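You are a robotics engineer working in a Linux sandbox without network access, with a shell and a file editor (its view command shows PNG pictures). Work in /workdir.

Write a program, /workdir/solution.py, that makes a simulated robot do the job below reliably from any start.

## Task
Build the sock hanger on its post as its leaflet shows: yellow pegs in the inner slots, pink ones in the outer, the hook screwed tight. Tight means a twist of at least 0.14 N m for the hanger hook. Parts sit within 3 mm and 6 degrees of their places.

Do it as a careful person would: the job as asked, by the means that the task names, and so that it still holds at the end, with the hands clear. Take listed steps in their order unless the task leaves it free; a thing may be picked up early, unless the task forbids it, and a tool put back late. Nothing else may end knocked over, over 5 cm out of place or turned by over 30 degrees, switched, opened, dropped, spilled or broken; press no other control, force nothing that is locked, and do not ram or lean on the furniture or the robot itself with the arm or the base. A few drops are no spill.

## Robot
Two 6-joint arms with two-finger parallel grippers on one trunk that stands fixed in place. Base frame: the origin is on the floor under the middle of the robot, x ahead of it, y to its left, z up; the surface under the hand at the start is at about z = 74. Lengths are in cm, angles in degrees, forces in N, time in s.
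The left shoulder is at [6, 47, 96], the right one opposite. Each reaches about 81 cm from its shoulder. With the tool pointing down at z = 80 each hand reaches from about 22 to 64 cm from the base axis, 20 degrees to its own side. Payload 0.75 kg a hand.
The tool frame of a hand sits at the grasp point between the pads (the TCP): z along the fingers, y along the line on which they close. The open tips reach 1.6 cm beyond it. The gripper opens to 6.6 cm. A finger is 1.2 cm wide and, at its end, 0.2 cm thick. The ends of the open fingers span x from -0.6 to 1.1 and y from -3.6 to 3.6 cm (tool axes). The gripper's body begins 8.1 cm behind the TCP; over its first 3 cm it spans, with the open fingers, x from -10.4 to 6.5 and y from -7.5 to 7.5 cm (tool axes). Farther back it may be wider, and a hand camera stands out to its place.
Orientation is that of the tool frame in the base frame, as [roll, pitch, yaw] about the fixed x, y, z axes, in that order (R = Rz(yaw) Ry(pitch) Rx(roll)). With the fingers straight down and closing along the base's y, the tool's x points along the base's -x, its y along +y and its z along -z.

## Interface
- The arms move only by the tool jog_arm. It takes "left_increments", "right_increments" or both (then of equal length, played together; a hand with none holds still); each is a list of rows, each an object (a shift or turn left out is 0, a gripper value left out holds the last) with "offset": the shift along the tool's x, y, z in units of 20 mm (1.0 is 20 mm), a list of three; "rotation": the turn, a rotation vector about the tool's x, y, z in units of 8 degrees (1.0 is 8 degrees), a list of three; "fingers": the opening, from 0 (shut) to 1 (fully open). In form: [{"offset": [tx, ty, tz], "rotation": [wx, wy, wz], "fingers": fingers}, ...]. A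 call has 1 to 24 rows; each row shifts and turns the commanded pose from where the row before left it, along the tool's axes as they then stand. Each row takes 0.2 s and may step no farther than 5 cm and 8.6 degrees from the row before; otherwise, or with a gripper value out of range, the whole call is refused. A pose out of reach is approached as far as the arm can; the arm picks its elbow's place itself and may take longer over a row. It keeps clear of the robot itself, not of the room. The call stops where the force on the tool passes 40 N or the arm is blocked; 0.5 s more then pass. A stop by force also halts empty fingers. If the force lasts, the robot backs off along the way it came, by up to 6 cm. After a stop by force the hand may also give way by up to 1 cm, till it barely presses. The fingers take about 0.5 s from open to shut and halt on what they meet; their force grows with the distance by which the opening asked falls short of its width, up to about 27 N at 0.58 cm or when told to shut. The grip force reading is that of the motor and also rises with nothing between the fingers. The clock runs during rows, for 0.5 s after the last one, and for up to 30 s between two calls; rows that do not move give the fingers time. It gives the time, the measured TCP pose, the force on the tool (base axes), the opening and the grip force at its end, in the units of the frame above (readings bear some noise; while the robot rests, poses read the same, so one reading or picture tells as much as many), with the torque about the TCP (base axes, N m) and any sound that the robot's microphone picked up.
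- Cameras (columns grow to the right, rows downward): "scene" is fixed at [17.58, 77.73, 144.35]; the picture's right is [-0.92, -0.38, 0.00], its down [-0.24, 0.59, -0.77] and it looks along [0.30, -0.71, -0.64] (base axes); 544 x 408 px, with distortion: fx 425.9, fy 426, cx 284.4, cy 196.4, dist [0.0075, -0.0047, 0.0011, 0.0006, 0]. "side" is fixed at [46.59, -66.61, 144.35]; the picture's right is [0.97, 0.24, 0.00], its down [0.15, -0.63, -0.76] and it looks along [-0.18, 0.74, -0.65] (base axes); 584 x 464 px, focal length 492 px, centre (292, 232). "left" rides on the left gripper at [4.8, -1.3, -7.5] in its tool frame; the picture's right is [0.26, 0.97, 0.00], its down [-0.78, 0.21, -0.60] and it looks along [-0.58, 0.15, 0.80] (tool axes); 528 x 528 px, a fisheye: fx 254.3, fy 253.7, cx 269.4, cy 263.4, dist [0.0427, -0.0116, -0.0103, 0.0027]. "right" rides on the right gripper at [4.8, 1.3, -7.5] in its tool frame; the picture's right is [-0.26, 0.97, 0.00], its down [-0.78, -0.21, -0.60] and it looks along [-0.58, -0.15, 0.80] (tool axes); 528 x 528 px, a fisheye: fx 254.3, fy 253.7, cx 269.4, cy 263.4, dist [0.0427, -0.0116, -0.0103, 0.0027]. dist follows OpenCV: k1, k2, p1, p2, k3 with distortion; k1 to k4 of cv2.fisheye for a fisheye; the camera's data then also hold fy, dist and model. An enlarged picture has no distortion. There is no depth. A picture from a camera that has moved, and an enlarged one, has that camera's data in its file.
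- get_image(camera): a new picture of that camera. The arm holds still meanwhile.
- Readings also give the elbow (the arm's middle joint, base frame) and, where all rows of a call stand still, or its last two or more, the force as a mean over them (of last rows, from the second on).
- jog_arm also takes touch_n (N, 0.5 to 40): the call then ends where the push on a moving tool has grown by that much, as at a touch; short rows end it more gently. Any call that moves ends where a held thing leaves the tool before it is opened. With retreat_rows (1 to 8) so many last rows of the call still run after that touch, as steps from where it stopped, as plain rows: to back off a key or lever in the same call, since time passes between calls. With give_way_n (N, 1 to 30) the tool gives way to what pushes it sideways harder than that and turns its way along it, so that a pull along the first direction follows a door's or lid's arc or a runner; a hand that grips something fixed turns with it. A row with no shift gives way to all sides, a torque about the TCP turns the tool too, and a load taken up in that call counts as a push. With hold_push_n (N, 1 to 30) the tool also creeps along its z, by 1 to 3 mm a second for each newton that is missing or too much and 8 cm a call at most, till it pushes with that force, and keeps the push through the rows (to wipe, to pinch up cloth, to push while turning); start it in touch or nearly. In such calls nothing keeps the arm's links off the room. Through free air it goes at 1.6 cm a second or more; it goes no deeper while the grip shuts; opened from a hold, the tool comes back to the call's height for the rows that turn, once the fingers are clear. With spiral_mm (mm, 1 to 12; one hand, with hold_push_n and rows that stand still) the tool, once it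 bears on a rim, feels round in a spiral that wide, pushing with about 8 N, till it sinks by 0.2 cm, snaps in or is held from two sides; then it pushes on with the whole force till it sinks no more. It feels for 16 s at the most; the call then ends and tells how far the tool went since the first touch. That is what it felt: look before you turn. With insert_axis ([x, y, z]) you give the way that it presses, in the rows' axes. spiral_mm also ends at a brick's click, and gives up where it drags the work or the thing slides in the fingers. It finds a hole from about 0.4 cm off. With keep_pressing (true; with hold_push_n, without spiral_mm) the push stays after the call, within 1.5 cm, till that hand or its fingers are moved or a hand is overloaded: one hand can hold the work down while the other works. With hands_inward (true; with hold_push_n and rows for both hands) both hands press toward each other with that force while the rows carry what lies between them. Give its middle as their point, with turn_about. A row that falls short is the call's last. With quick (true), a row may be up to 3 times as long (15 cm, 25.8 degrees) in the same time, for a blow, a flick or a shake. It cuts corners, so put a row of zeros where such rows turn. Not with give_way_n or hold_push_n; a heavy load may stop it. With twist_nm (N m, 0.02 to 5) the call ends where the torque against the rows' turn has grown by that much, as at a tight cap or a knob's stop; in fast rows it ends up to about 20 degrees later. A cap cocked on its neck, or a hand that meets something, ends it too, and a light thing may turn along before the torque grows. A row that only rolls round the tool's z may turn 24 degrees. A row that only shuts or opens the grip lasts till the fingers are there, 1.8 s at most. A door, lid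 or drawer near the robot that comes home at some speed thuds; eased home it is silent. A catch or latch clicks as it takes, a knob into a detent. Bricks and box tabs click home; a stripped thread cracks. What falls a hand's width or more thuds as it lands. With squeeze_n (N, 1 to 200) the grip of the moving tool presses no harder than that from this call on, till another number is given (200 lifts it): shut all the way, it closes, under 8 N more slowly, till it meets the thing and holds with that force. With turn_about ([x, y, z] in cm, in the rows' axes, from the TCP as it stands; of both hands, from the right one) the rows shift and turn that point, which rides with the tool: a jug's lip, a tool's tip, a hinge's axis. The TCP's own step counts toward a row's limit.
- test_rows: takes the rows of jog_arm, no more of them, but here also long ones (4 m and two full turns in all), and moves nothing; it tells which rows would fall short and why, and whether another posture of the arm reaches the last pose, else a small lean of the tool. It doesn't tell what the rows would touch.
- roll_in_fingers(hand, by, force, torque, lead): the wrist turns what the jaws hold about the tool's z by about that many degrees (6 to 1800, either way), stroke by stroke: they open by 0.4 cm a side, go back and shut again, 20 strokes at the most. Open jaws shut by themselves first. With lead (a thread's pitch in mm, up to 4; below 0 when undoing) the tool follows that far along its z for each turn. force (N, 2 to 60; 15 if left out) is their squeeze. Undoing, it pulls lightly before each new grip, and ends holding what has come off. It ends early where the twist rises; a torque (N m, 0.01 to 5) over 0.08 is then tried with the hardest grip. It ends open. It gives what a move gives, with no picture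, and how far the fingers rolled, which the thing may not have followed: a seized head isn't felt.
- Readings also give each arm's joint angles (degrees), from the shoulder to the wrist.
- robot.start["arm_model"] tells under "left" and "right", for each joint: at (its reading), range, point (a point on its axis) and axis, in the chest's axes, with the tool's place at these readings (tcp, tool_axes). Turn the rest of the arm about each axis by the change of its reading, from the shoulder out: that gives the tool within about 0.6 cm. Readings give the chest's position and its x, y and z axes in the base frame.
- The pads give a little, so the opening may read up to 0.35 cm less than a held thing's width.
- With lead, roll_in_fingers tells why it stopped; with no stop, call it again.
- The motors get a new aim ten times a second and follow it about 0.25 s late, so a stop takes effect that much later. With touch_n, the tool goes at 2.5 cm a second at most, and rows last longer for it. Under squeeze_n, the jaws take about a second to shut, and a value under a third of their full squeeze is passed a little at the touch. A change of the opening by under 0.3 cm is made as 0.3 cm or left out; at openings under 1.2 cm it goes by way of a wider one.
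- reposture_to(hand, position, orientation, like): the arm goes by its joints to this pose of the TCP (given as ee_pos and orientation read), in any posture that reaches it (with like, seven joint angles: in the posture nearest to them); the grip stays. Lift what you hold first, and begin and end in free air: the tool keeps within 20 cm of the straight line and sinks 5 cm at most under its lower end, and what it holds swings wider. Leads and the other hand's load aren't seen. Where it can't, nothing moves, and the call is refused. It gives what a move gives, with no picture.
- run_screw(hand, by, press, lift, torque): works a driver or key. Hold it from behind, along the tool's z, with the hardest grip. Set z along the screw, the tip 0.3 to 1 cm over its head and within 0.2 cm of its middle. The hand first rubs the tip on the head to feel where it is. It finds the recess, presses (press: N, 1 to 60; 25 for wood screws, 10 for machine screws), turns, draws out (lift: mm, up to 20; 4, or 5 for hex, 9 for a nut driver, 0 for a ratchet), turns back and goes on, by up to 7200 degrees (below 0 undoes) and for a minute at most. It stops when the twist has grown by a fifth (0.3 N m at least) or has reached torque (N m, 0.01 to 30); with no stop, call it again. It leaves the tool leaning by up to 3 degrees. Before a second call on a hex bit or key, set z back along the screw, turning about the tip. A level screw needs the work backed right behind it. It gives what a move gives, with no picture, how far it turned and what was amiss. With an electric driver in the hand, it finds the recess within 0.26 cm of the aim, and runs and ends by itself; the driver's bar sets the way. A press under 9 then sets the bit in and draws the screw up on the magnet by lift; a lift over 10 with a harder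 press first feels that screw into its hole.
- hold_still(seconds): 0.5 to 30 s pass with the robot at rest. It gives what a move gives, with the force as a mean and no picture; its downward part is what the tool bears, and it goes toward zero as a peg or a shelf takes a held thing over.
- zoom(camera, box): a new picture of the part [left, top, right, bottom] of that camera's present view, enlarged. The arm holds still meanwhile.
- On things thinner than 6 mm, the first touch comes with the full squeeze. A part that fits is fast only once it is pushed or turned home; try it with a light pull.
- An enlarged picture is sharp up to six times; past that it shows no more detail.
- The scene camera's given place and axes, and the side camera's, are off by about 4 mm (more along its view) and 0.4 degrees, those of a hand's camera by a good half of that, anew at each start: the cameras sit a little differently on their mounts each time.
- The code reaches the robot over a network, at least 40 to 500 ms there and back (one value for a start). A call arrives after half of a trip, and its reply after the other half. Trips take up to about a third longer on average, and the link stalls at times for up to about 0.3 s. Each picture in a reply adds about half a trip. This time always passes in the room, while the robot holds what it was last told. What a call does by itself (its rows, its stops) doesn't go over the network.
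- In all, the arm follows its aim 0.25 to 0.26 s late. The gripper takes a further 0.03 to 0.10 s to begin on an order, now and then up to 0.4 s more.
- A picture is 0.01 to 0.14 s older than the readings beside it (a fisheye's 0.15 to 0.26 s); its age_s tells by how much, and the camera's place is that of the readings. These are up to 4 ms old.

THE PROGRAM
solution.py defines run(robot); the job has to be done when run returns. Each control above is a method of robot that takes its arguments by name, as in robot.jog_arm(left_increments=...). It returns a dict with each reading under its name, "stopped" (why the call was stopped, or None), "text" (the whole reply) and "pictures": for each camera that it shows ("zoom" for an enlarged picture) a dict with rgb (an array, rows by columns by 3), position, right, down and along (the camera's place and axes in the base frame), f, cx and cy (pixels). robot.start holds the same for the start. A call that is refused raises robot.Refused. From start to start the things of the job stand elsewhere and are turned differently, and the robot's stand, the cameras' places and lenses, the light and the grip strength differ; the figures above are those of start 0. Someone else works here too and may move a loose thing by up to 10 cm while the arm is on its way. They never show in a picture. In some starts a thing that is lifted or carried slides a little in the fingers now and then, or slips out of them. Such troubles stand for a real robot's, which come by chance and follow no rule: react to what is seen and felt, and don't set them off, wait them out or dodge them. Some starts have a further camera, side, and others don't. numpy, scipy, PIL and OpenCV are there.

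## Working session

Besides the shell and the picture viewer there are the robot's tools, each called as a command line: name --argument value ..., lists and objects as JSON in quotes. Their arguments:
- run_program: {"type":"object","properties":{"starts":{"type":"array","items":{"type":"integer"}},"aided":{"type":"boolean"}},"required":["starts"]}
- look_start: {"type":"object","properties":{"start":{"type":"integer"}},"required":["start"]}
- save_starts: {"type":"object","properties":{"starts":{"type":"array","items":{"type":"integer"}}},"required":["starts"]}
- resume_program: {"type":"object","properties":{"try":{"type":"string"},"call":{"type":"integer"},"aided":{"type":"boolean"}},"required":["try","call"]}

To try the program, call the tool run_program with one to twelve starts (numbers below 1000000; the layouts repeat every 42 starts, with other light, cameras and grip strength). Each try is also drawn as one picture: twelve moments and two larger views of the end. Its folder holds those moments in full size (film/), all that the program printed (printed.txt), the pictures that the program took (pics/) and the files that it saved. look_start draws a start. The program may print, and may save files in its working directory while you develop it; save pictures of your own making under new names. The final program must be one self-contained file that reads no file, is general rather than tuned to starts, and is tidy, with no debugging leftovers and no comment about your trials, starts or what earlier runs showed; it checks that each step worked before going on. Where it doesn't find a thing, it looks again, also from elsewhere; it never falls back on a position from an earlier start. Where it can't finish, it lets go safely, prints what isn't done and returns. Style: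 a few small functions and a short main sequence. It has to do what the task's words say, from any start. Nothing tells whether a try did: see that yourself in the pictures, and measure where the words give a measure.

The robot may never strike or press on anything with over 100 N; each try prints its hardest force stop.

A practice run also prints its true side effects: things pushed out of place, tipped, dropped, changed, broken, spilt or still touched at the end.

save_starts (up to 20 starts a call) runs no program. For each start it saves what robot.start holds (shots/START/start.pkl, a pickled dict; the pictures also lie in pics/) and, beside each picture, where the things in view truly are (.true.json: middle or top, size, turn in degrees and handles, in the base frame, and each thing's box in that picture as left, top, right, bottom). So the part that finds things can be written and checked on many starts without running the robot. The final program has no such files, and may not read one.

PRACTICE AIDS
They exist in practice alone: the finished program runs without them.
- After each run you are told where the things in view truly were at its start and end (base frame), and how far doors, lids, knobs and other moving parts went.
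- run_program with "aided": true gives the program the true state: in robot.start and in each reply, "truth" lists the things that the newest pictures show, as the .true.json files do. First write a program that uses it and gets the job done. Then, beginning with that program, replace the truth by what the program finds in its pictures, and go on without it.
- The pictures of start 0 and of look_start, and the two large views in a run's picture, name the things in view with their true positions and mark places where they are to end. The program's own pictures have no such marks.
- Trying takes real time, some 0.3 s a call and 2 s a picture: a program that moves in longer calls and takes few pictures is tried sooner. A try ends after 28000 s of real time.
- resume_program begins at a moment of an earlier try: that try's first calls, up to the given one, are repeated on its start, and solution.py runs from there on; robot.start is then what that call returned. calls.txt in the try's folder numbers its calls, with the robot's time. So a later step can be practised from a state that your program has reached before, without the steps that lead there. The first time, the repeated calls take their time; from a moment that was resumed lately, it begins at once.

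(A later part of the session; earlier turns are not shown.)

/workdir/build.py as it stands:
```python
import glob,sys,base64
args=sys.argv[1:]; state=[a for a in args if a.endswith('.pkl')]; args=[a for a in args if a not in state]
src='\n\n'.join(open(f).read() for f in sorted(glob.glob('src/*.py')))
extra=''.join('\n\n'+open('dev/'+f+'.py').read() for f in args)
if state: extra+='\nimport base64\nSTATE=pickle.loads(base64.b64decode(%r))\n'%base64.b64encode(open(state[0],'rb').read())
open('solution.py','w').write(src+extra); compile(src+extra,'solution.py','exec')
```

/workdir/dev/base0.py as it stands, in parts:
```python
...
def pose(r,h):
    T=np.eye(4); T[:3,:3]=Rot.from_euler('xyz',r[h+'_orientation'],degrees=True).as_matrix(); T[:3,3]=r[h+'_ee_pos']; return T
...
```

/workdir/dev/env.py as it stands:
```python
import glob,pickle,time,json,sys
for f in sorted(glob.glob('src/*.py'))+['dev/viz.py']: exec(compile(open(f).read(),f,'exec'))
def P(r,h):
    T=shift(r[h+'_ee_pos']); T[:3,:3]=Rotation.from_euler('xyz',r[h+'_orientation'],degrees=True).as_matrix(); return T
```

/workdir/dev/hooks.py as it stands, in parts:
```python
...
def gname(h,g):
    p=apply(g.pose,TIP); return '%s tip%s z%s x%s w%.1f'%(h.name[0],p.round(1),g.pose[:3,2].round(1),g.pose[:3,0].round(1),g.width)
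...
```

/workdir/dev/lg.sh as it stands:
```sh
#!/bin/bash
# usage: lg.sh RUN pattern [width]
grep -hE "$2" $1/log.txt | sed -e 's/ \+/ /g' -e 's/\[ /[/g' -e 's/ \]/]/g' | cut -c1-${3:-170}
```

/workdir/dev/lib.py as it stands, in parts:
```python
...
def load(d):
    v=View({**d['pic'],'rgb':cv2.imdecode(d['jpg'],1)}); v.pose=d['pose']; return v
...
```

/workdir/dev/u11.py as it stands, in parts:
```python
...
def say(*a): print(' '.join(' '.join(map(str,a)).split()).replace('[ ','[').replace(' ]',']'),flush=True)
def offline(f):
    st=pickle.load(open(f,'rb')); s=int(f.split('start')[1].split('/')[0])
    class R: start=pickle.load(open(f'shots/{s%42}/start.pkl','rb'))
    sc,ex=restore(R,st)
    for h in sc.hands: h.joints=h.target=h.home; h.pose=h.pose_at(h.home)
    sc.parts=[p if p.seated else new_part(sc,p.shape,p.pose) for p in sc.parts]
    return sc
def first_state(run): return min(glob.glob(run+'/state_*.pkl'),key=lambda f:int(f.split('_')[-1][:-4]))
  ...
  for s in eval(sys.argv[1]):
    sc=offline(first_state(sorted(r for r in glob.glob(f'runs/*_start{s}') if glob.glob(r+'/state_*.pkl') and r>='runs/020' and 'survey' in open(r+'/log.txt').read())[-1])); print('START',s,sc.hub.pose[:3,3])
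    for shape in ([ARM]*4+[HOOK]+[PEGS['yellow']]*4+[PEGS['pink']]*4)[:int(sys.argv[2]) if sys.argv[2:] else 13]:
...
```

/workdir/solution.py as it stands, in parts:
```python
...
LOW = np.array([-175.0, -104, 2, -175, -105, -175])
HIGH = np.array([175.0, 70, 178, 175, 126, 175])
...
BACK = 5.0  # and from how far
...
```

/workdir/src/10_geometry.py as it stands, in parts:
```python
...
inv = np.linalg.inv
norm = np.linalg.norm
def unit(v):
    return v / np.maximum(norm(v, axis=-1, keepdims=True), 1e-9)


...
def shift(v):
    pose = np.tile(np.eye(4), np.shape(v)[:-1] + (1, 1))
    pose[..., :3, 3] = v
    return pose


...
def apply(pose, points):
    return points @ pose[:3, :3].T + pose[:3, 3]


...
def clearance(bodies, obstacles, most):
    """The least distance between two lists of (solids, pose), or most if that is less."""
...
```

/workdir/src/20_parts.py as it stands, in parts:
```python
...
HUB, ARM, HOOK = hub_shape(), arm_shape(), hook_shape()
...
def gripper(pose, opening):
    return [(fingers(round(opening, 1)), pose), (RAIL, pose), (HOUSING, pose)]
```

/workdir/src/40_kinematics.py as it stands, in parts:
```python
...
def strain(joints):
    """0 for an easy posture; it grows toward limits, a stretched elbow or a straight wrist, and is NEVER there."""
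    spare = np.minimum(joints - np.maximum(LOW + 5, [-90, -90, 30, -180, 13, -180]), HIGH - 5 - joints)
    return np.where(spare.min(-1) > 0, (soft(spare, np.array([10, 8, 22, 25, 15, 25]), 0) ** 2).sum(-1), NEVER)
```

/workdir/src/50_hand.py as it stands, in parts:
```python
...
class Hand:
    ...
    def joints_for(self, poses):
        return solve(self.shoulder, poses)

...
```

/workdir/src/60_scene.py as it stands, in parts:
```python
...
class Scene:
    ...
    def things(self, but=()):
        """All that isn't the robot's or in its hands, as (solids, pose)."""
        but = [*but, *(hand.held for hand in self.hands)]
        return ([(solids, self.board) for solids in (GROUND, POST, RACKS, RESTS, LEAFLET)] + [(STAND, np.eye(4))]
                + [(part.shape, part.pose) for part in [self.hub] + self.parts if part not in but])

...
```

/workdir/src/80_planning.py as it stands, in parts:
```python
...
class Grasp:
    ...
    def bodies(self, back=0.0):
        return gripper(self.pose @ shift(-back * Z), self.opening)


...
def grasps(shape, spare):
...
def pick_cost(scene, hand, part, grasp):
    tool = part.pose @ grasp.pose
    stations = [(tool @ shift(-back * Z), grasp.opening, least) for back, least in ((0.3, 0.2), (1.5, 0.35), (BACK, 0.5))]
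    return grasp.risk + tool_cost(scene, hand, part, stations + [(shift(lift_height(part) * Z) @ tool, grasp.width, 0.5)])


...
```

```bash
cd /workdir && sed -i "s/and 'survey' in open(r+'\/log.txt').read())/and (r.startswith('runs\/020') or 'STEP missing' in open(r+'\/log.txt').read()))/" dev/u11.py && (python dev/u11.py "[2,8]" 5 > /tmp/a.txt 2>&1 &  python dev/u11.py "[10,7]" 5 > /tmp/b.txt 2>&1; wait); cut -c1-330 /tmp/a.txt /tmp/b.txt
```

```text
START 2 [50.26 -4.23 84.51]
STEP choose ARM [46.2 25.2 77.] | l tip[2.5 0. 0.6] z[0.7 0. -0.7] x[-0.7 0. -0.7] w2.2 | cost 1.5 seat [56. -10. 84.] entry [1. 1. 0.] cpu 3.6
STEP choose ARM [33.6 30.3 75.3] | l tip[2.6 0. 0.4] z[-0.5 0. -0.9] x[0.9 0. -0.5] w2.2 | cost 3.2 seat [44.5 1.5 84.] entry [1. -1. 0.] cpu 3.1
STEP choose TROUBLE no arm can be brought to its place
STEP choose TROUBLE no arm can be brought to its place
STEP choose HOOK [36.5 -30.1 77.3] | r tip[0.4 0. 9.5] z[0.9 0. -0.5] x[-0.5 0. -0.9] w0.8 | cost 1.0 seat [50.3 -4.2 90.6] entry [-1. -0. -0.] cpu 14.6
START 8 [54.85 -4.24 84.57]
STEP choose ARM [49. 7.9 75.7] | l tip[13.5 0. -0.1] z[0.5 0. -0.9] x[-0.9 0. -0.5] w2.2 > r tip[2.5 0. 0.6] z[0.7 0. -0.7] x[0.7 0. 0.7] w2.2 | cost 2.9 seat [60.7 1.5 84.1] entry [1. -1. 0.] cpu 1.5
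STEP choose ARM [55.2 25.2 76.4] | l tip[12.9 -0.6 0.5] z[-0.5 -0.9 0.] x[-0.9 0.5 0.] w1.0 > r tip[2.6 0. 0.3] z[-0.3 0. -1.] x[1. 0. -0.3] w2.2 | cost 3.0 seat [49. -10. 84.1] entry [1. -1. 0.] cpu 1.8
STEP choose ARM [54.8 35.3 75.5] | l tip[2.6 0. 0.4] z[-0.5 0. -0.9] x[0.9 0. -0.5] w2.2 | cost 3.3 seat [49.1 1.6 84.1] entry [1. -1. 0.] cpu 1.8
STEP choose TROUBLE no arm can be brought to its place
STEP choose HOOK [38.9 -27.9 77.6] | r tip[0.4 0. 9.3] z[0.7 0. -0.7] x[-0.7 0. -0.7] w0.8 | cost 0.6 seat [54.9 -4.2 90.6] entry [1. 0. 0.] cpu 11.0
START 10 [54.66  1.03 84.4 ]
STEP choose ARM [47.5 11.9 75.5] | l tip[2.6 0. 0.4] z[0.5 0. -0.9] x[-0.9 0. -0.5] w2.2 | cost 2.3 seat [60.4 -4.7 83.9] entry [-1. -1. 0.] cpu 2.7
STEP choose ARM [54.7 27.1 76.6] | l tip[2.6 0. 0.4] z[-0.5 0. -0.9] x[0.9 0. -0.5] w2.2 | cost 3.2 seat [48.9 6.8 83.9] entry [1. -1. 0.] cpu 1.8
STEP choose ARM [69.3 28.3 75.9] | l tip[14.3 0. 0.5] z[-0.5 0.8 0.3] x[-0.9 -0.5 -0.2] w1.4 > r tip[2.6 0. 0.4] z[-0.5 0. -0.9] x[0.9 0. -0.5] w2.2 | cost 3.2 seat [48.9 -4.7 83.9] entry [1. -1. 0.] cpu 0.8
STEP choose ARM [42.3 40.4 76.1] | l tip[5. 0.4 0.5] z[-0.7 0.7 0.] x[-0.7 -0.7 0.] w1.0 > r tip[3.3 0. 0.6] z[0.7 0. -0.7] x[-0.7 0. -0.7] w2.2 | cost 3.4 seat [60.4 6.8 83.9] entry [-1. -1. 0.] cpu 1.4
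STEP choose HOOK [41.7 -23.9 77.5] | r tip[0.4 0. 9.5] z[0.9 0. -0.5] x[-0.5 0. -0.9] w0.8 | cost 1.0 seat [54.7 1. 90.5] entry [1. 0. 0.] cpu 13.0
START 7 [51.1   0.56 84.42]
STEP choose ARM [48. 15.7 76.] | l tip[2.6 0. 0.3] z[-0.3 0. -1.] x[1. 0. -0.3] w2.2 | cost 2.9 seat [45.4 6.4 83.9] entry [1. -1. 0.] cpu 1.5
STEP choose ARM [40.8 23.3 76.5] | l tip[10.5 0. 0.6] z[-0.5 0. 0.9] x[-0.9 0. -0.5] w2.2 > r tip[2.6 0. 0.4] z[0.5 0. -0.9] x[-0.9 0. -0.5] w2.2 | cost 1.8 seat [56.9 6.2 83.9] entry [-1. -1. 0.] cpu 1.5
STEP choose ARM [61.8 23.8 76.7] | l tip[12.8 0. 0.1] z[-0.7 0. -0.7] x[-0.7 0. 0.7] w2.2 > r tip[2.6 0. 0.3] z[-0.3 0. -1.] x[1. 0. -0.3] w2.2 | cost 3.1 seat [45.3 -5.1 83.9] entry [1. -1. 0.] cpu 1.5
STEP choose ARM [54.2 30.1 77.2] | l tip[2.6 0. 0.4] z[0.5 0. -0.9] x[-0.9 0. -0.5] w2.2 | cost 1.8 seat [56.8 -5.3 83.9] entry [-1. -1. 0.] cpu 1.7
STEP choose HOOK [39.9 -23.5 77.5] | r tip[0.4 0. 9.6] z[1. 0. -0.3] x[0.3 0. 1.] w0.8 | cost 1.6 seat [51.1 0.6 90.5] entry [-1. -0. -0.] cpu 13.9
```

```bash
cd /workdir && cat > dev/u17.py <<'E'
__name__='x'; exec(open('dev/u11.py').read())
from collections import Counter
def why(sc,p):
    h=sc.hands[0] if p.shape is ARM else sc.hands[1]; m=apply(p.pose,p.shape.middle); out=unit((m-h.shoulder)*[1,1,0])
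    print('mid',m.round(1),'r',norm((m-h.shoulder)[:2]).round(1),'x',p.pose[:3,0].round(2),'z',p.pose[:3,2].round(2),'x.out',(p.pose[:3,0]@out).round(2),'board',apply(inv(sc.board),m).round(1))
    res=[]; c=Counter()
    for g in grasps(p.shape,0.9):
        tool=p.pose@g.pose; T=np.array([tool@shift(-b*Z) for b in (0.3,1.5,BACK)]+[shift(4*Z)@tool]); J=h.joints_for(T); st=strain(J)
        if st.max()==NEVER:
            c['strain']+=1
            if tool[2,2]>-0.3: continue
        rooms=[min((clearance(h.bodies(j,g.opening)[:3],[o],1),k) for k,o in enumerate(sc.things([p]))) for j in h.joints_for(T[:1])] if st[0]<NEVER else [(clearance(gripper(T[0],g.opening),sc.things([p]),1),-1)]
        lo=np.maximum(LOW+5,[-90,-90,30,-180,13,-180]); viol=np.maximum(lo-J,J-(HIGH-5)).max(0)
        res.append((max(viol.max(),0)/10+max(0,0.2-rooms[0][0])*3,gname(h,g),g.risk,J[0].round(),viol.round().clip(0),rooms[0]))
    for r in sorted(res,key=lambda r:r[0])[:int(sys.argv[2])]: say('  ',*[round(float(x),2) if isinstance(x,float) else x for x in r])
for s in eval(sys.argv[1]):
    sc=offline(first_state(sorted(r for r in glob.glob(f'runs/*_start{s}') if glob.glob(r+'/state_*.pkl') and r>='runs/020' and (r.startswith('runs/020') or 'STEP missing' in open(r+'/log.txt').read()))[-1]))
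    for p in sc.parts:
        if p.shape is ARM:
            n=[sum(pick_cost(sc,h,p,g)<NEVER for h in sc.hands for g in grasps(ARM,sp)) for sp in SPARES]
            print(s,n)
            if not n[1]: why(sc,p)
E
(python dev/u17.py "[2]" 7 > /tmp/a.txt 2>&1 &  python dev/u17.py "[8]" 7 > /tmp/b.txt 2>&1; wait); cut -c1-230 /tmp/a.txt /tmp/b.txt
```

```text
2 [np.int64(228), np.int64(206)]
2 [np.int64(198), np.int64(212)]
2 [np.int64(0), np.int64(0)]
mid [70.7 27.4 75.7] r 67.6 x [0.12 0.99 0.02] z [ 0.02  0.02 -1.  ] x.out -0.18 board [20.4 31.6 -8.8]
1.27 l tip[14.1 0.2 1.] z[-0.3 0.4 0.9] x[-1. -0.1 -0.2] w2.3 3.18 [-7. 66. 41. -18. 51. -78.] [0. 1. 0. 0. 0. 0.] (np.float32(-0.18900967), -1)
1.4 l tip[14.3 0.3 1.1] z[0. 0.4 0.9] x[1. 0. 0.] w2.3 3.2 [-13. 66. 41. 5. 51. 82.] [0. 1. 0. 0. 0. 0.] (np.float32(-0.24230194), -1)
1.41 l tip[14.1 0.2 1.] z[-0.3 0.4 0.9] x[1. 0.1 0.2] w2.3 3.18 [-8. 66. 42. -18. 51. 101.] [0. 1. 0. 0. 0. 0.] (np.float32(-0.24869728), -1)
1.42 l tip[14.3 0.3 1.1] z[0. 0.4 0.9] x[-1. 0. 0.] w2.3 3.2 [-12. 65. 41. 4. 50. -98.] [0. 0. 0. 0. 0. 0.] (np.float32(-0.25735378), -1)
1.58 l tip[10.3 0.2 1.] z[-0.3 0.4 0.9] x[-1. -0.1 -0.2] w2.3 3.18 [-11. 67. 40. -16. 50. -83.] [0. 2. 0. 0. 0. 0.] (np.float32(-0.27271366), -1)
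1.74 l tip[10.3 0.2 1.] z[-0.3 0.4 0.9] x[1. 0.1 0.2] w2.3 3.18 [-11. 66. 40. -16. 50. 96.] [0. 1. 0. 0. 0. 0.] (np.float32(-0.33240128), -1)
1.87 l tip[5.5 0. 0.4] z[-0.7 0. 0.7] x[0.7 0. 0.7] w2.2 0.62 [-6. 83. 11. -44. 86. 94.] [0. 18. 19. 0. 0. 0.] (np.float32(0.49641037), -1)
2 [np.int64(0), np.int64(0)]
mid [63.3 -0.6 75.6] r 74.5 x [-0.08 -0.98 -0.16] z [-0.03 -0.15  0.99] x.out 0.57 board [13.   3.6 -8.9]
0.98 l tip[2.4 0.1 0.2] z[0.7 0.3 -0.7] x[-0.7 0.3 -0.7] w2.3 3.06 [-29. 75. 23. -33. 54. 90.] [0. 10. 9. 0. 0. 0.] (1, -1)
0.99 l tip[2.4 0.1 0.2] z[0.7 0.3 -0.7] x[0.7 -0.3 0.7] w2.3 3.06 [-28. 75. 24. -33. 53. -89.] [0. 10. 8. 0. 0. 0.] (1, -1)
1.64 l tip[2.5 0.1 0.3] z[0.9 0.2 -0.5] x[-0.5 0.3 -0.8] w2.3 3.0 [-24. 81. 17. -52. 58. 104.] [0. 16. 13. 0. 0. 0.] (1, -1)
1.81 l tip[10.5 0. 0.5] z[0.5 0.8 -0.3] x[-0.9 0.5 -0.2] w1.4 3.59 [-44. 71. 49. 126. 12. -44.] [0. 6. 0. 0. 2. 0.] (np.float32(-0.19497871), -1)
1.85 l tip[10.5 0. 0.5] z[0.5 0.8 -0.3] x[0.9 -0.5 0.2] w1.4 3.59 [-44. 71. 50. 129. 12. 133.] [0. 6. 0. 0. 2. 0.] (np.float32(-0.22015762), -1)
1.85 l tip[4. 0.8 0.2] z[0. 0.9 -0.4] x[-1. 0. 0.] w1.4 3.0 [-49. 77. 38. 85. 44. -4.] [0. 12. 0. 0. 0. 0.] (np.float32(-0.03412628), -1)
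1.87 l tip[3. 0. 0.3] z[0.9 0. -0.5] x[-0.5 0. -0.9] w2.2 0.0 [-24. 83. 11. -50. 72. 82.] [0. 18. 19. 0. 0. 0.] (1, -1)
8 [np.int64(109), np.int64(110)]
8 [np.int64(0), np.int64(0)]
mid [64.8  9.2 75.8] r 69.9 x [ 0.75  0.65 -0.13] z [0.09 0.1  0.99] x.out 0.27 board [ 9.8 13.5 -8.8]
0.78 l tip[2.3 -0.2 -0.] z[0.3 -0.4 -0.9] x[1. 0.1 0.2] w2.3 3.18 [-39. 70. 27. 5. 60. 94.] [0. 5. 8. 0. 0. 0.] (1, -1)
0.9 l tip[2.3 -0.2 -0.] z[0.3 -0.4 -0.9] x[-1. -0.1 -0.2] w2.3 3.18 [-38. 70. 26. 5. 60. -86.] [0. 5. 9. 0. 0. 0.] (1, -1)
0.9210611 l tip[10.5 -0.2 0.4] z[0.3 -0.9 -0.4] x[1. 0.2 0.1] w1.4 3.59 [-29. 60. 74. -164. 23. -104.] [0. 0. 0. 0. 0. 0.] (np.float32(-0.10702038), 0)
0.92 l tip[2.4 -0.2 0.1] z[0.5 -0.3 -0.8] x[0.9 0.2 0.5] w2.3 3.13 [-44. 72. 25. 24. 62. 79.] [0. 7. 9. 0. 0. 0.] (np.float32(0.6661663), -1)
0.959456 l tip[4. -0.2 0.4] z[-0.3 -0.9 -0.4] x[1. -0.2 -0.1] w1.4 3.59 [-24. 64. 67. -109. 43. -152.] [0. 0. 0. 0. 0. 0.] (np.float32(-0.11981869), 0)
0.98087364 l tip[10.5 -0.2 0.4] z[0.3 -0.9 -0.4] x[-1. -0.2 -0.1] w1.4 3.59 [-29. 61. 74. -163. 23. 74.] [0. 0. 0. 0. 0. 0.] (np.float32(-0.1269579), 0)
1.0674481 l tip[10.5 -0. 0.5] z[0.5 -0.8 -0.3] x[-0.9 -0.5 -0.2] w1.4 3.59 [-35. 61. 73. 144. 25. 121.] [0. 0. 0. 0. 0. 0.] (np.float32(-0.15581608), 0)
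8 [np.int64(19), np.int64(34)]
8 [np.int64(85), np.int64(92)]
```

```bash
cd /workdir && python - <<'E'
import json,glob
for s in (0,2,8,10):
    T={}
    for f in glob.glob(f'shots/{s}/**/*.true.json',recursive=True):
        d=json.load(open(f)); d=d if isinstance(d,list) else d.get('things',d)
        for t in d: T[t['name']+str(t.get('centre'))]=t
    print(s,sorted({t['name'] for t in T.values()}))
    print([{k:v for k,v in t.items() if k!='box'} for t in T.values() if 'leaf' in t['name'] or 'hub' in t['name'] or 'arm' in t['name']][:3])
E
python build.py hooks x18
```

```text
0 ['hanger arm', 'hanger hook', 'hanger hub', 'pink peg', 'sock hanger board', 'yellow peg']
[{'name': 'hanger arm', 'centre': [53.8, 14.0, 75.5], 'size': [13.7, 2.2, 3.0], 'yaw': -101.0, 'tilt': 9, 'foot_top_z': [72.9, 78.1]}, {'name': 'hanger arm', 'centre': [42.1, 14.5, 75.5], 'size': [13.7, 2.2, 3.0], 'yaw': 168.0, 'tilt': 9, 'foot_top_z': [72.9, 78.1]}, {'name': 'hanger arm', 'centre': [47.4, 27.7, 75.8], 'size': [13.7, 2.2, 3.0], 'yaw': 146.0, 'tilt': 72, 'foot_top_z': [74.3, 77.3]}]
2 ['hanger arm', 'hanger hook', 'hanger hub', 'pink peg', 'sock hanger board', 'yellow peg']
[{'name': 'hanger arm', 'centre': [70.6, 27.5, 75.5], 'size': [13.7, 2.2, 3.0], 'yaw': 82.0, 'tilt': 180, 'foot_top_z': [74.0, 77.0]}, {'name': 'hanger arm', 'centre': [63.1, -0.3, 75.5], 'size': [13.7, 2.2, 3.0], 'yaw': -94.0, 'tilt': 9, 'foot_top_z': [72.9, 78.1]}, {'name': 'hanger arm', 'centre': [46.2, 25.3, 76.8], 'size': [13.7, 2.2, 3.0], 'yaw': -90.0, 'tilt': 0, 'foot_top_z': [75.3, 78.3]}]
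8 ['hanger arm', 'hanger hook', 'hanger hub', 'pink peg', 'sock hanger board', 'yellow peg']
[{'name': 'hanger arm', 'centre': [54.6, 35.4, 75.3], 'size': [13.7, 2.2, 3.0], 'yaw': -118.0, 'tilt': 45, 'foot_top_z': [73.5, 77.2]}, {'name': 'hanger arm', 'centre': [55.2, 25.3, 76.0], 'size': [13.7, 2.2, 3.0], 'yaw': -173.0, 'tilt': 90, 'foot_top_z': [74.9, 77.1]}, {'name': 'hanger arm', 'centre': [49.2, 8.3, 75.5], 'size': [13.7, 2.2, 3.0], 'yaw': -31.0, 'tilt': 9, 'foot_top_z': [72.9, 78.1]}]
10 ['hanger arm', 'hanger hook', 'hanger hub', 'new impeller', 'pink peg', 'sock hanger board', 'yellow peg']
[{'name': 'hanger arm', 'centre': [69.9, 28.2, 76.0], 'size': [13.7, 2.2, 3.0], 'yaw': -139.0, 'tilt': 90, 'foot_top_z': [74.9, 77.1]}, {'name': 'hanger arm', 'centre': [55.4, 27.0, 76.6], 'size': [13.7, 2.2, 3.0], 'yaw': 106.0, 'tilt': 3, 'foot_top_z': [74.9, 78.3]}, {'name': 'hanger arm', 'centre': [43.1, 40.4, 76.0], 'size': [13.7, 2.2, 3.0], 'yaw': -163.0, 'tilt': 90, 'foot_top_z': [74.9, 77.1]}]
```

run_program --starts '[1,5,7]' --aided true

```text
start 1: the program ran to its end; ended at 916 s after 413 calls; force stops 0; side effects: none; picture: runs/032_start1/film.png
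truly, at the start (base frame, cm): hanger arm middle [56.5, 20.1, 75.5], turned -54.0 degrees; hanger arm middle [60.1, 42.0, 75.5], turned -94.0 degrees; hanger arm middle [39.9, 50.0, 76.4], turned -106.0 degrees; hanger arm middle [34.3, 18.3, 75.5], turned -128.0 degrees; yellow peg middle [52.7, -10.0, 79.0], turned -90.0 degrees; yellow peg middle [52.7, -20.0, 79.0], turned -90.0 degrees; yellow peg middle [44.7, -25.0, 79.0], turned -90.0 degrees; yellow peg middle [44.7, -15.0, 79.0], turned -90.0 degrees; pink peg middle [52.7, -15.0, 79.0], turned -90.0 degrees; pink peg middle [52.7, -25.0, 79.0], turned -90.0 degrees; pink peg middle [44.7, -10.0, 79.0], turned -90.0 degrees; pink peg middle [44.7, -20.0, 79.0], turned -90.0 degrees; hanger hook middle [30.3, -12.9, 77.5], turned 114.0 degrees; hanger hub middle [45.2, 11.0, 83.4], turned -45.0 degrees; sock hanger board middle [45.7, 11.0, 77.8], turned -90.0 degrees
truly, at the end (base frame, cm): hanger arm middle [50.8, 5.0, 83.7], turned -47.0 degrees; hanger arm middle [39.2, 5.4, 83.8], turned -137.0 degrees; hanger arm middle [37.6, 18.8, 76.4], turned 135.0 degrees; hanger arm middle [51.2, 16.6, 83.8], turned 43.0 degrees; yellow peg middle [52.7, -10.0, 79.0], turned -90.0 degrees; yellow peg middle [52.7, -20.0, 79.0], turned -90.0 degrees; yellow peg middle [44.7, -25.0, 79.0], turned -90.0 degrees; yellow peg middle [44.7, -15.0, 79.0], turned -90.0 degrees; pink peg middle [52.7, -15.0, 79.0], turned -90.0 degrees; pink peg middle [52.7, -25.0, 79.0], turned -90.0 degrees; pink peg middle [44.7, -10.0, 79.0], turned -90.0 degrees; pink peg middle [44.7, -20.0, 79.0], turned -90.0 degrees; hanger hook middle [45.0, 28.5, 76.5], turned -41.0 degrees; hanger hub middle [45.2, 11.0, 83.4],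 turned -47.0 degrees; sock hanger board middle [45.7, 11.0, 77.8], turned -90.0 degrees; sock hanger leaflet middle [75.0, 10.6, 87.3], turned -96.0 degrees
EXC Trouble("the hook doesn't get tight") 4100 cpu 257 real 964

start 5: the program ran to its end; ended at 381 s after 183 calls; force stops 0; side effects: none; picture: runs/032_start5/film.png
truly, at the start (base frame, cm): hanger arm middle [59.1, 40.9, 75.1], turned 55.0 degrees; hanger arm middle [42.7, 9.7, 75.5], turned -116.0 degrees; hanger arm middle [41.2, 30.3, 76.8], turned -90.0 degrees; hanger arm middle [51.0, 26.3, 76.0], turned -73.0 degrees; yellow peg middle [52.7, -20.0, 79.0], turned -90.0 degrees; yellow peg middle [52.7, -30.0, 79.0], turned -90.0 degrees; yellow peg middle [44.7, -35.0, 79.0], turned -90.0 degrees; yellow peg middle [44.7, -25.0, 79.0], turned -90.0 degrees; pink peg middle [52.7, -25.0, 79.0], turned -90.0 degrees; pink peg middle [52.7, -35.0, 79.0], turned -90.0 degrees; pink peg middle [44.7, -20.0, 79.0], turned -90.0 degrees; pink peg middle [44.7, -30.0, 79.0], turned -90.0 degrees; hanger hook middle [32.7, -23.3, 77.5], turned 46.0 degrees; hanger hub middle [45.2, 1.0, 83.4], turned -45.0 degrees; sock hanger board middle [45.7, 1.0, 77.8], turned -90.0 degrees; sock hanger leaflet middle [73.3, 2.4, 87.3], turned -91.0 degrees
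truly, at the end (base frame, cm): hanger arm middle [59.1, 40.9, 75.1], turned 55.0 degrees; hanger arm middle [51.1, -4.6, 83.8], turned -45.0 degrees; hanger arm middle [39.6, 6.9, 83.8], turned 135.0 degrees; hanger arm middle [51.1, 6.9, 83.4], turned 45.0 degrees; yellow peg middle [52.7, -20.0, 79.0], turned -90.0 degrees; yellow peg middle [52.7, -30.0, 79.0], turned -90.0 degrees; yellow peg middle [44.7, -35.0, 79.0], turned -90.0 degrees; yellow peg middle [44.8, -25.0, 79.0], turned -90.0 degrees; pink peg middle [52.7, -25.0, 79.0], turned -90.0 degrees; pink peg middle [52.7, -35.0, 79.0], turned -90.0 degrees; pink peg middle [44.7, -20.0, 79.0], turned -90.0 degrees; pink peg middle [44.7, -30.0, 79.0], turned -90.0 degrees; hanger hook middle [41.4, -27.4, 76.6], turned 172.0 degrees; hanger hub middle [45.3, 1.1, 83.4], turned -45.0 degrees; sock hanger board middle [45.7, 1.0, 77.8], turned -90.0 degrees; sock hanger leaflet middle [73.3, 2.4, 87.3], turned -91.0 degrees
EXC Trouble('no arm can be brought to its place') 3000 cpu 112 real 463

start 7: the program ran to its end; ended at 1298 s after 761 calls; force stops 0; side effects: none; picture: runs/032_start7/film.png
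truly, at the start (base frame, cm): hanger arm middle [60.5, 24.3, 76.7], turned 94.0 degrees; hanger arm middle [52.8, 30.7, 76.8], turned -111.0 degrees; hanger arm middle [47.1, 16.3, 75.5], turned 134.0 degrees; hanger arm middle [39.6, 23.6, 76.4], turned -177.0 degrees; yellow peg middle [57.7, -20.0, 79.0], turned -90.0 degrees; yellow peg middle [57.7, -30.0, 79.0], turned -90.0 degrees; yellow peg middle [49.7, -35.0, 79.0], turned -90.0 degrees; yellow peg middle [49.7, -25.0, 79.0], turned -90.0 degrees; pink peg middle [57.7, -25.0, 79.0], turned -90.0 degrees; pink peg middle [57.7, -35.0, 79.0], turned -90.0 degrees; pink peg middle [49.7, -20.0, 79.0], turned -90.0 degrees; pink peg middle [49.7, -30.0, 79.0], turned -90.0 degrees; hanger hook middle [39.3, -23.3, 77.5], turned -2.0 degrees; hanger hub middle [50.2, 1.0, 83.4], turned -45.0 degrees; new impeller middle [58.9, -77.0, 75.2], turned -90.0 degrees; sock hanger board middle [50.7, 1.0, 77.8], turned -90.0 degrees
truly, at the end (base frame, cm): hanger arm middle [43.4, -4.5, 84.0], turned -136.0 degrees; hanger arm middle [55.0, -4.7, 84.0], turned -46.0 degrees; hanger arm middle [43.6, 7.1, 84.0], turned 134.0 degrees; hanger arm middle [55.2, 6.8, 84.0], turned 43.0 degrees; yellow peg middle [56.9, -19.8, 79.0], turned -90.0 degrees; yellow peg middle [56.9, -29.8, 79.0], turned -90.0 degrees; yellow peg middle [48.9, -34.8, 79.0], turned -90.0 degrees; yellow peg middle [48.9, -24.8, 79.0], turned -90.0 degrees; pink peg middle [56.9, -24.8, 79.0], turned -90.0 degrees; pink peg middle [56.9, -34.8, 79.0], turned -90.0 degrees; pink peg middle [48.9, -19.8, 79.0], turned -90.0 degrees; pink peg middle [48.9, -29.8, 79.0], turned -90.0 degrees; hanger hook middle [49.3, 1.2, 90.6], turned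 -123.0 degrees; hanger hub middle [49.3, 1.2, 83.4], turned -45.0 degrees; sock hanger board middle [49.8, 1.2, 77.8], turned -90.0 degrees; sock hanger leaflet middle [81.6, -0.6, 87.3], turned -85.0 degrees
EXC Trouble("the hook doesn't get tight") 4100 cpu 313 real 1749
```

```bash
cd /workdir && dev/lg.sh runs/032_start1 "STEP|Trace|Error|Trouble" 200 | grep -v "STEP push True\|pick_up None\|insert None" | sed -n '3,70p'
```

```text
 156.1 STEP choose ARM [34.8 18.7 76.4] | l tip[2.6 0. 0.2] z[0. 0. -1.] x[-1. 0. 0.] w2.2 | cost 0.3 seat [51.3 16.6 84.2] entry [1. 1. 0.] cpu 4.6
 193.7 STEP choose ARM [34.7 17.7 80.2] | l tip[2.5 0. 0.1] z[0. -0. -1.] x[-1. 0. -0.] w2.2 | cost 0.6 seat [51.3 16.6 84.2] entry [1. 1. 0.] cpu 1.8
 218.5 STEP enter True cpu 2.5
 225.5 STEP inspect 0.21626730165322883 cpu 0.4
 225.5 STEP truth [('hanger arm', [51.1, 16.9, 83.3], 6)]
 225.5 STEP choose ARM [56.8 19.7 75.8] | l tip[2.6 0. 0.4] z[0.5 0. -0.9] x[-0.9 0. -0.5] w2.2 | cost 1.0 seat [51.2 5. 84.2] entry [1. -1. 0.] cpu 1.9
 243.5 STEP choose ARM [56.4 19.8 79.4] | l tip[2.6 -0. 0.5] z[0.5 0. -0.9] x[-0.9 -0. -0.5] w2.2 | cost 1.2 seat [51.2 5. 84.2] entry [1. -1. 0.] cpu 1.0
 272.8 STEP enter True cpu 1.8
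 280.1 STEP inspect 0.21943432669244523 cpu 0.5
 280.1 STEP truth [('hanger arm', [51.2, 5.2, 83.5], 6)]
 280.1 STEP choose ARM [60.7 41.9 75.8] | l tip[2.6 0. 0.2] z[0. 0. -1.] x[-1. 0. 0.] w2.2 | cost 2.8 seat [39.7 5.1 84.2] entry [1. -1. 0.] cpu 2.0
 295.8 STEP choose ARM [60.1 42. 79.2] | l tip[2.6 0. 0.] z[0. 0. -1.] x[-1. 0. -0.] w2.2 | cost 3.2 seat [39.7 5.1 84.2] entry [1. -1. 0.] cpu 0.8
 318.2 STEP enter True cpu 2.3
 325.4 STEP inspect 0.41969938598919754 cpu 0.6
 325.4 STEP truth [('hanger arm', [39.5, 5.1, 83.8], 4)]
 325.4 STEP choose ARM [40.1 50.3 75.5] | l tip[2.6 0. 0.2] z[0. 0. -1.] x[1. 0. 0.] w2.2 | cost 2.8 seat [39.7 16.6 84.2] entry [1. -1. 0.] cpu 1.6
 350.6 STEP choose ARM [40.4 50.1 78.1] | l tip[2.5 0. 0.3] z[-0. 0. -1.] x[1. -0. -0.] w2.2 | cost 2.6 seat [39.7 16.6 84.2] entry [1. 1. 0.] cpu 0.2
 371.4 STEP enter True cpu 1.6
 378.6 STEP inspect None cpu 0.4
 378.6 STEP truth []
 378.6 STEP choose HOOK [30.7 -13. 77.7] | r tip[0.4 0. 9.5] z[0.9 0. -0.5] x[-0.5 0. -0.9] w0.8 | cost 1.0 seat [45.5 10.8 90.7] entry [1. 0. 0.] cpu 11.9
 398.8 STEP pick_up TROUBLE a part isn't where it was
 408.0 STEP survey None cpu 8.5
 408.0 STEP recover None cpu 8.6
 408.0 STEP choose HOOK [37.8 -6.1 78.2] | l tip[-0.4 0. 9.6] z[-1. 0. -0.3] x[-0.3 0. 1.] w0.8 | cost 1.6 seat [45.5 10.8 90.7] entry [-1. -0. -0.] cpu 11.6
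 469.3 STEP choose HOOK [39. -5.6 79.] | l tip[-0.4 0. 9.6] z[-1. 0. -0.3] x[-0.3 0. 1.] w0.8 | cost 1.6 seat [45.5 10.8 90.7] entry [-1. -0. -0.] cpu 11.4
 560.5 STEP enter True cpu 41.7
 594.1 STEP inspect None cpu 0.7
 594.1 STEP truth []
 623.0 STEP stroke False cpu 0.5
 645.9 STEP stroke False cpu 0.4
 667.2 STEP stroke False cpu 0.4
 691.2 STEP stroke False cpu 0.5
 712.7 STEP stroke False cpu 0.4
 734.0 STEP stroke False cpu 0.4
 756.2 STEP stroke False cpu 0.4
 777.4 STEP stroke False cpu 0.4
 799.8 STEP stroke False cpu 0.5
 823.6 STEP stroke False cpu 0.5
 847.2 STEP stroke False cpu 0.5
 870.6 STEP stroke False cpu 0.5
 893.1 STEP stroke False cpu 0.5
 915.8 STEP stroke False cpu 0.5
 915.8 STEP screw TROUBLE the hook doesn't get tight
 915.8 Traceback (most recent call last):
 raise Trouble("the hook doesn't get tight")
<run_path>.Trouble: the hook doesn't get tight
```

```bash
cd /workdir && dev/lg.sh runs/032_start5 "STEP|Trace|Error|Trouble" 200 | grep -v "STEP push True\|pick_up None\|insert None" | tail -12; echo;  dev/lg.sh runs/032_start7 "STEP|Trace|Error|Trouble" 200 | grep -v "STEP push True\|pick_up None\|insert None" | tail -42
```

```text
 328.2 STEP inspect 0.19708135556691353 cpu 0.4
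 328.2 STEP truth [('hanger arm', [51.1, 6.7, 83.6], 5)]
 328.2 STEP choose ARM [41.2 30.9 76.9] | l tip[2.6 0. 0.3] z[-0.3 0. -1.] x[1. 0. -0.3] w2.2 | cost 2.9 seat [39.7 7.4 83.9] entry [1. -1. 0.] cpu 1.9
 349.8 STEP choose ARM [41.1 31.1 80.7] | l tip[2.7 0. 0.3] z[-0.2 -0. -1.] x[1. -0. -0.2] w2.2 | cost 3.1 seat [39.7 7.4 83.9] entry [1. -1. 0.] cpu 0.3
 371.6 STEP enter True cpu 1.6
 380.0 STEP inspect 0.17644969317163195 cpu 0.4
 380.0 STEP truth [('hanger arm', [39.6, 6.9, 83.8], 4)]
 380.0 STEP choose TROUBLE no arm can be brought to its place
 380.0 Traceback (most recent call last):
 part=install(scene,shape); say('STEP truth',[(t['name'][:10],t['centre'],t['tilt']) for t in TRUTH[0] or [] if norm(t['centre']-apply(part.pose,shape.middle))<3.5]); checkpoint(scene,NAMES[shape])
 raise Trouble(f'no {NAMES[shape]} can be brought to its place')
<run_path>.Trouble: no arm can be brought to its place

 701.6 STEP enter False cpu 4.2
 701.6 STEP insert TROUBLE a part doesn't go in
 706.1 STEP recover None cpu 0.0
 706.1 STEP choose ARM [55.1 -5.5 87.4] | l tip[2.7 -0. 0.4] z[0.6 0. -0.8] x[-0.8 0. -0.6] w2.2 | cost 4.0 seat [56.8 -5.3 83.9] entry [-1. -1. 0.] cpu 0.1
 736.5 STEP enter False cpu 9.6
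 754.1 STEP enter False cpu 6.4
 764.0 STEP enter False cpu 2.0
 764.0 STEP insert TROUBLE a part doesn't go in
 766.2 STEP recover None cpu 0.0
 766.2 STEP choose ARM [54.8 -5.5 87.3] | l tip[2.7 -0. 0.4] z[0.6 0. -0.8] x[-0.8 0. -0.6] w2.2 | cost 6.0 seat [56.8 -5.3 83.9] entry [-1. -1. 0.] cpu 0.1
 791.9 STEP enter True cpu 6.7
 799.1 STEP inspect 0.10144427604308959 cpu 0.4
 799.1 STEP truth [('hanger arm', [55.0, -4.6, 83.8], 3)]
 799.1 STEP choose HOOK [39.9 -23.5 77.5] | r tip[0.4 0. 9.6] z[1. 0. -0.3] x[0.3 0. 1.] w0.8 | cost 1.6 seat [51.1 0.5 90.5] entry [-1. -0. -0.] cpu 13.1
 822.5 STEP pick_up TROUBLE a part isn't where it was
 842.1 STEP survey None cpu 11.7
 842.1 STEP recover None cpu 11.7
 842.1 STEP choose HOOK [42.9 -14.1 76.4] | r tip[-2.1 -0.4 0.3] z[0.3 -1. 0.] x[-1. -0.3 0.] w0.6 > l tip[-0.3 0. 9.1] z[-0.5 0. -0.9] x[0.9 0. -0.5] w0.8 | cost 0.3 seat [51.1 0.5 90.5] entry [-1. -
 879.8 STEP choose HOOK [42.9 -14.2 80.2] | r tip[-2.2 -0.3 0.3] z[0.3 -1. 0.] x[-1. -0.3 -0.] w0.6 > l tip[-0.3 0. 9.1] z[-0.5 0. -0.9] x[0.9 0. -0.5] w0.8 | cost 0.3 seat [51.1 0.5 90.5] entry [-1. 
 920.7 STEP hand_over None cpu 14.6
 920.7 STEP choose HOOK [39.9 19.5 92.4] | l tip[-0.2 -0.2 9.1] z[-0.5 -0. -0.9] x[0.9 -0.1 -0.4] w0.8 | cost 0.4 seat [51.1 0.5 90.5] entry [-1. -0. -0.] cpu 12.3
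 966.2 STEP enter True cpu 2.4
 973.0 STEP inspect 0.33720990278204255 cpu 0.6
 973.0 STEP truth [('hanger hoo', [49.3, 1.2, 91.0], 0)]
 991.5 STEP stroke False cpu 0.5
1014.1 STEP stroke False cpu 0.6
1040.8 STEP stroke False cpu 0.6
1066.7 STEP stroke False cpu 0.6
1089.9 STEP stroke False cpu 0.6
1113.2 STEP stroke False cpu 0.6
1136.3 STEP stroke False cpu 0.6
1163.2 STEP stroke False cpu 0.6
1186.0 STEP stroke False cpu 0.5
1208.0 STEP stroke False cpu 0.5
1229.3 STEP stroke False cpu 0.5
1252.6 STEP stroke False cpu 0.5
1275.8 STEP stroke False cpu 0.5
1298.2 STEP stroke False cpu 0.5
1298.2 STEP screw TROUBLE the hook doesn't get tight
1298.2 Traceback (most recent call last):
 raise Trouble("the hook doesn't get tight")
<run_path>.Trouble: the hook doesn't get tight
```

```bash
cd /workdir && python - <<'E'
import pickle,numpy as np,re
for r in ('031_start3','031_start4','032_start1','032_start5','032_start7'):
    D=pickle.load(open(f'/workdir/runs/{r}/views.pkl','rb')); last=None; print('==',r); L=open(f'runs/{r}/log.txt').read().split('\n'); n=0
    for i,d in enumerate(D):
        for t in d['truth'] or []:
            if 'hook' in t['name']:
                if last is None or np.abs(np.subtract(t['centre'],last[0])).max()>0.3:
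                    print(i,d['t'],t['centre'],t['yaw'],t['tilt'],'prev',last)
                    if last and n<1:
                        n+=1
                        for l in L:
                            try: tt=float(l[:6])
                            except: continue
                            if last[1]-3<tt<=d['t'] and re.match(r'\s*[\d.]+ [lr] ',l): print('     ',re.sub(' +',' ',re.sub(r'lag \[.*?\]|q \[.*?\]','',l))[:140])
                last=t['centre'],d['t']
        if n and d['t']>0: pass
E
```

```text
== 031_start3
0 7.8 [32.3, -21.0, 77.5] 52.0 92 prev None
93 428.5 [23.2, -38.5, 6.2] -116.0 15 prev ([32.2, -21.0, 77.5], 423.9)
       421.4 r 26 p [41.59 -1.27 91.77] err [0.05 0.12 0.15] F [-1.6, -2.3, 0.4] [-0.04, -0.02, 0.01] w 2.08 
       423.9 r 6 p [42.78 -1.33 89.39] err [-0.06 -0.14 -0.01] F [-3.6, -3.8, 0.3] [-0.12, 0.02, -0.04] w 2.08 
       426.3 r 5 p [42.84 -1.12 88.17] err [-0.02 0.02 -0.01] F [-2.4, -4.0, 1.2] [-0.06, 0.08, -0.04] w 2.08 
       428.5 r 8 p [42.19 -1.37 87.9 ] err [ 0.38 -0.24 -0.29] F [4.2, 7.2, -2.2] [-0.06, 0.03, -0.05] w 2.08 
94 433.4 [28.2, -45.9, 1.6] -168.0 105 prev ([23.2, -38.5, 6.2], 428.5)
== 031_start4
0 7.2 [37.4, -30.7, 77.5] 46.0 92 prev None
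64 261.1 [38.3, -31.4, 77.4] -35.0 94 prev ([37.4, -30.7, 77.5], 256.5)
       255.3 l 6 p [46.67 -4.73 89.3 ] err [ 0.11 0.17 -0.25] F [0.0, 0.6, 1.8] [0.07, 0.07, -0.04] w 2.09 
       256.5 l 3 p [46.52 -4.83 89.11] err [-0.05 0.07 -0.44] F [2.5, -1.5, -0.3] [0.1, 0.04, -0.05] w 2.09 
       258.9 l 4 p [46.48 -4.99 88.64] err [-0.09 0. 0.24] F [0.2, -0.1, 2.0] [0.11, 0.05, -0.03] w 2.09 
       261.1 l 8 p [46.39 -4.23 88.67] err [-0.19 -0.3 0.32] F [3.4, -5.8, -0.3] [0.08, 0.05, -0.03] w 2.09 
65 264.9 [42.5, -34.1, 77.4] -28.0 92 prev ([38.3, -31.4, 77.4], 261.1)
== 032_start1
0 8.5 [30.3, -12.9, 77.5] 114.0 92 prev None
61 272.8 [37.3, -6.0, 76.5] -120.0 105 prev ([30.4, -12.9, 77.5], 268.4)
       266.3 l 4 p [47.06 9.02 88.68] err [0.16 0.01 0.18] F [0.3, -1.2, 4.2] [0.08, 0.12, 0.01] w 2.09 
       268.4 l 8 p [47.13 8.31 88.56] err [0.23 0.35 0.01] F [-3.8, 4.5, -0.8] [-0.05, -0.06, -0.07] w 2.09 
       272.8 l 16 p [47.21 9.27 87.48] err [-0.01 0.14 -0.06] F [4.1, -4.1, -1.4] [0.11, 0.11, -0.05] w 2.09 
87 469.3 [37.6, -1.0, 78.6] -75.0 107 prev ([37.3, -5.9, 76.5], 452.8)
88 508.0 [42.9, 15.3, 96.2] -23.0 40 prev ([37.6, -1.0, 78.6], 469.3)
89 525.1 [42.5, 14.0, 94.8] -23.0 40 prev ([42.9, 15.3, 96.2], 508.0)
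90 542.7 [42.4, 13.2, 94.0] -23.0 39 prev ([42.5, 14.0, 94.8], 525.1)
91 560.5 [42.2, 11.6, 93.5] -12.0 35 prev ([42.4, 13.2, 94.0], 542.7)
92 576.0 [42.2, 11.5, 94.0] -12.0 34 prev ([42.2, 11.6, 93.5], 560.5)
93 594.1 [45.7, 16.0, 94.1] -24.0 6 prev ([42.2, 11.5, 94.0], 576.0)
94 601.9 [45.0, 28.5, 76.5] -41.0 105 prev ([45.7, 16.0, 94.1], 594.1)
== 032_start5
0 9.2 [32.7, -23.3, 77.5] 46.0 92 prev None
52 247.3 [41.4, -27.4, 76.6] 172.0 103 prev ([32.7, -23.3, 77.5], 238.3)
       238.3 l 6 p [47.3 0.03 86.36] err [ 0.02 -0.16 0.56] F [-1.7, 2.1, 7.4] [0.27, 0.06, -0.04] w 2.09 
       243.8 l 1 p [47.28 0.04 86.38] err [-0.01 0.01 0.03] F [4.1, -5.4, -1.1] [0.09, 0.12, 0.01] w 2.09 
       245.0 l 1 p [47.26 0.09 86.27] err [-0.04 0.05 -0.09] F [5.3, -6.2, -1.6] [0.13, 0.06, 0.0] w 3.78 
       247.3 l 7 p [45.53 1.92 90.43] err [-0.07 0.1 -0.22] F [4.4, -6.3, -1.4] [-0.06, -0.11, 0.01] w 3.78 
== 032_start7
0 9.3 [39.3, -23.3, 77.5] -2.0 92 prev None
71 247.2 [42.3, -14.7, 76.9] -127.0 100 prev ([39.3, -23.3, 77.5], 243.1)
       240.9 l 4 p [49.65 2.85 88.19] err [ 0.12 -0.14 0.39] F [1.9, -0.5, 8.7] [0.15, 0.07, -0.02] w 2.22 
       243.1 l 8 p [49.35 3.67 88.13] err [-0.19 -0.38 0.33] F [4.3, -4.4, 1.8] [0.07, 0.03, -0.03] w 2.22 
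       247.2 l 15 p [49.35 2.63 88.26] err [ 0.27 -0.37 1.37] F [-5.0, 6.0, 8.7] [-0.16, -0.08, 0.03] w 2.22 
72 253.7 [43.0, -13.9, 76.5] -128.0 105 prev ([42.3, -14.7, 76.9], 247.2)
178 731.0 [42.4, -14.0, 76.5] -128.0 105 prev ([42.7, -14.2, 76.5], 726.1)
203 879.8 [42.3, -13.9, 80.3] -128.0 105 prev ([42.2, -13.8, 76.5], 872.8)
204 905.6 [39.0, 20.7, 91.7] -66.0 48 prev ([42.3, -13.9, 80.3], 879.8)
206 920.7 [38.8, 20.0, 92.3] -63.0 54 prev ([39.0, 20.7, 91.7], 909.0)
207 950.9 [48.5, 2.4, 95.4] -51.0 15 prev ([38.8, 20.0, 92.3], 920.7)
208 954.7 [48.1, 2.1, 92.8] -48.0 13 prev ([48.5, 2.4, 95.4], 950.9)
209 959.0 [48.6, 1.8, 91.6] -47.0 13 prev ([48.1, 2.1, 92.8], 954.7)
210 966.2 [49.6, 0.9, 91.0] -45.0 2 prev ([48.6, 1.8, 91.6], 959.0)
212 973.0 [49.3, 1.2, 91.0] -46.0 0 prev ([49.6, 1.0, 91.0], 968.3)
```

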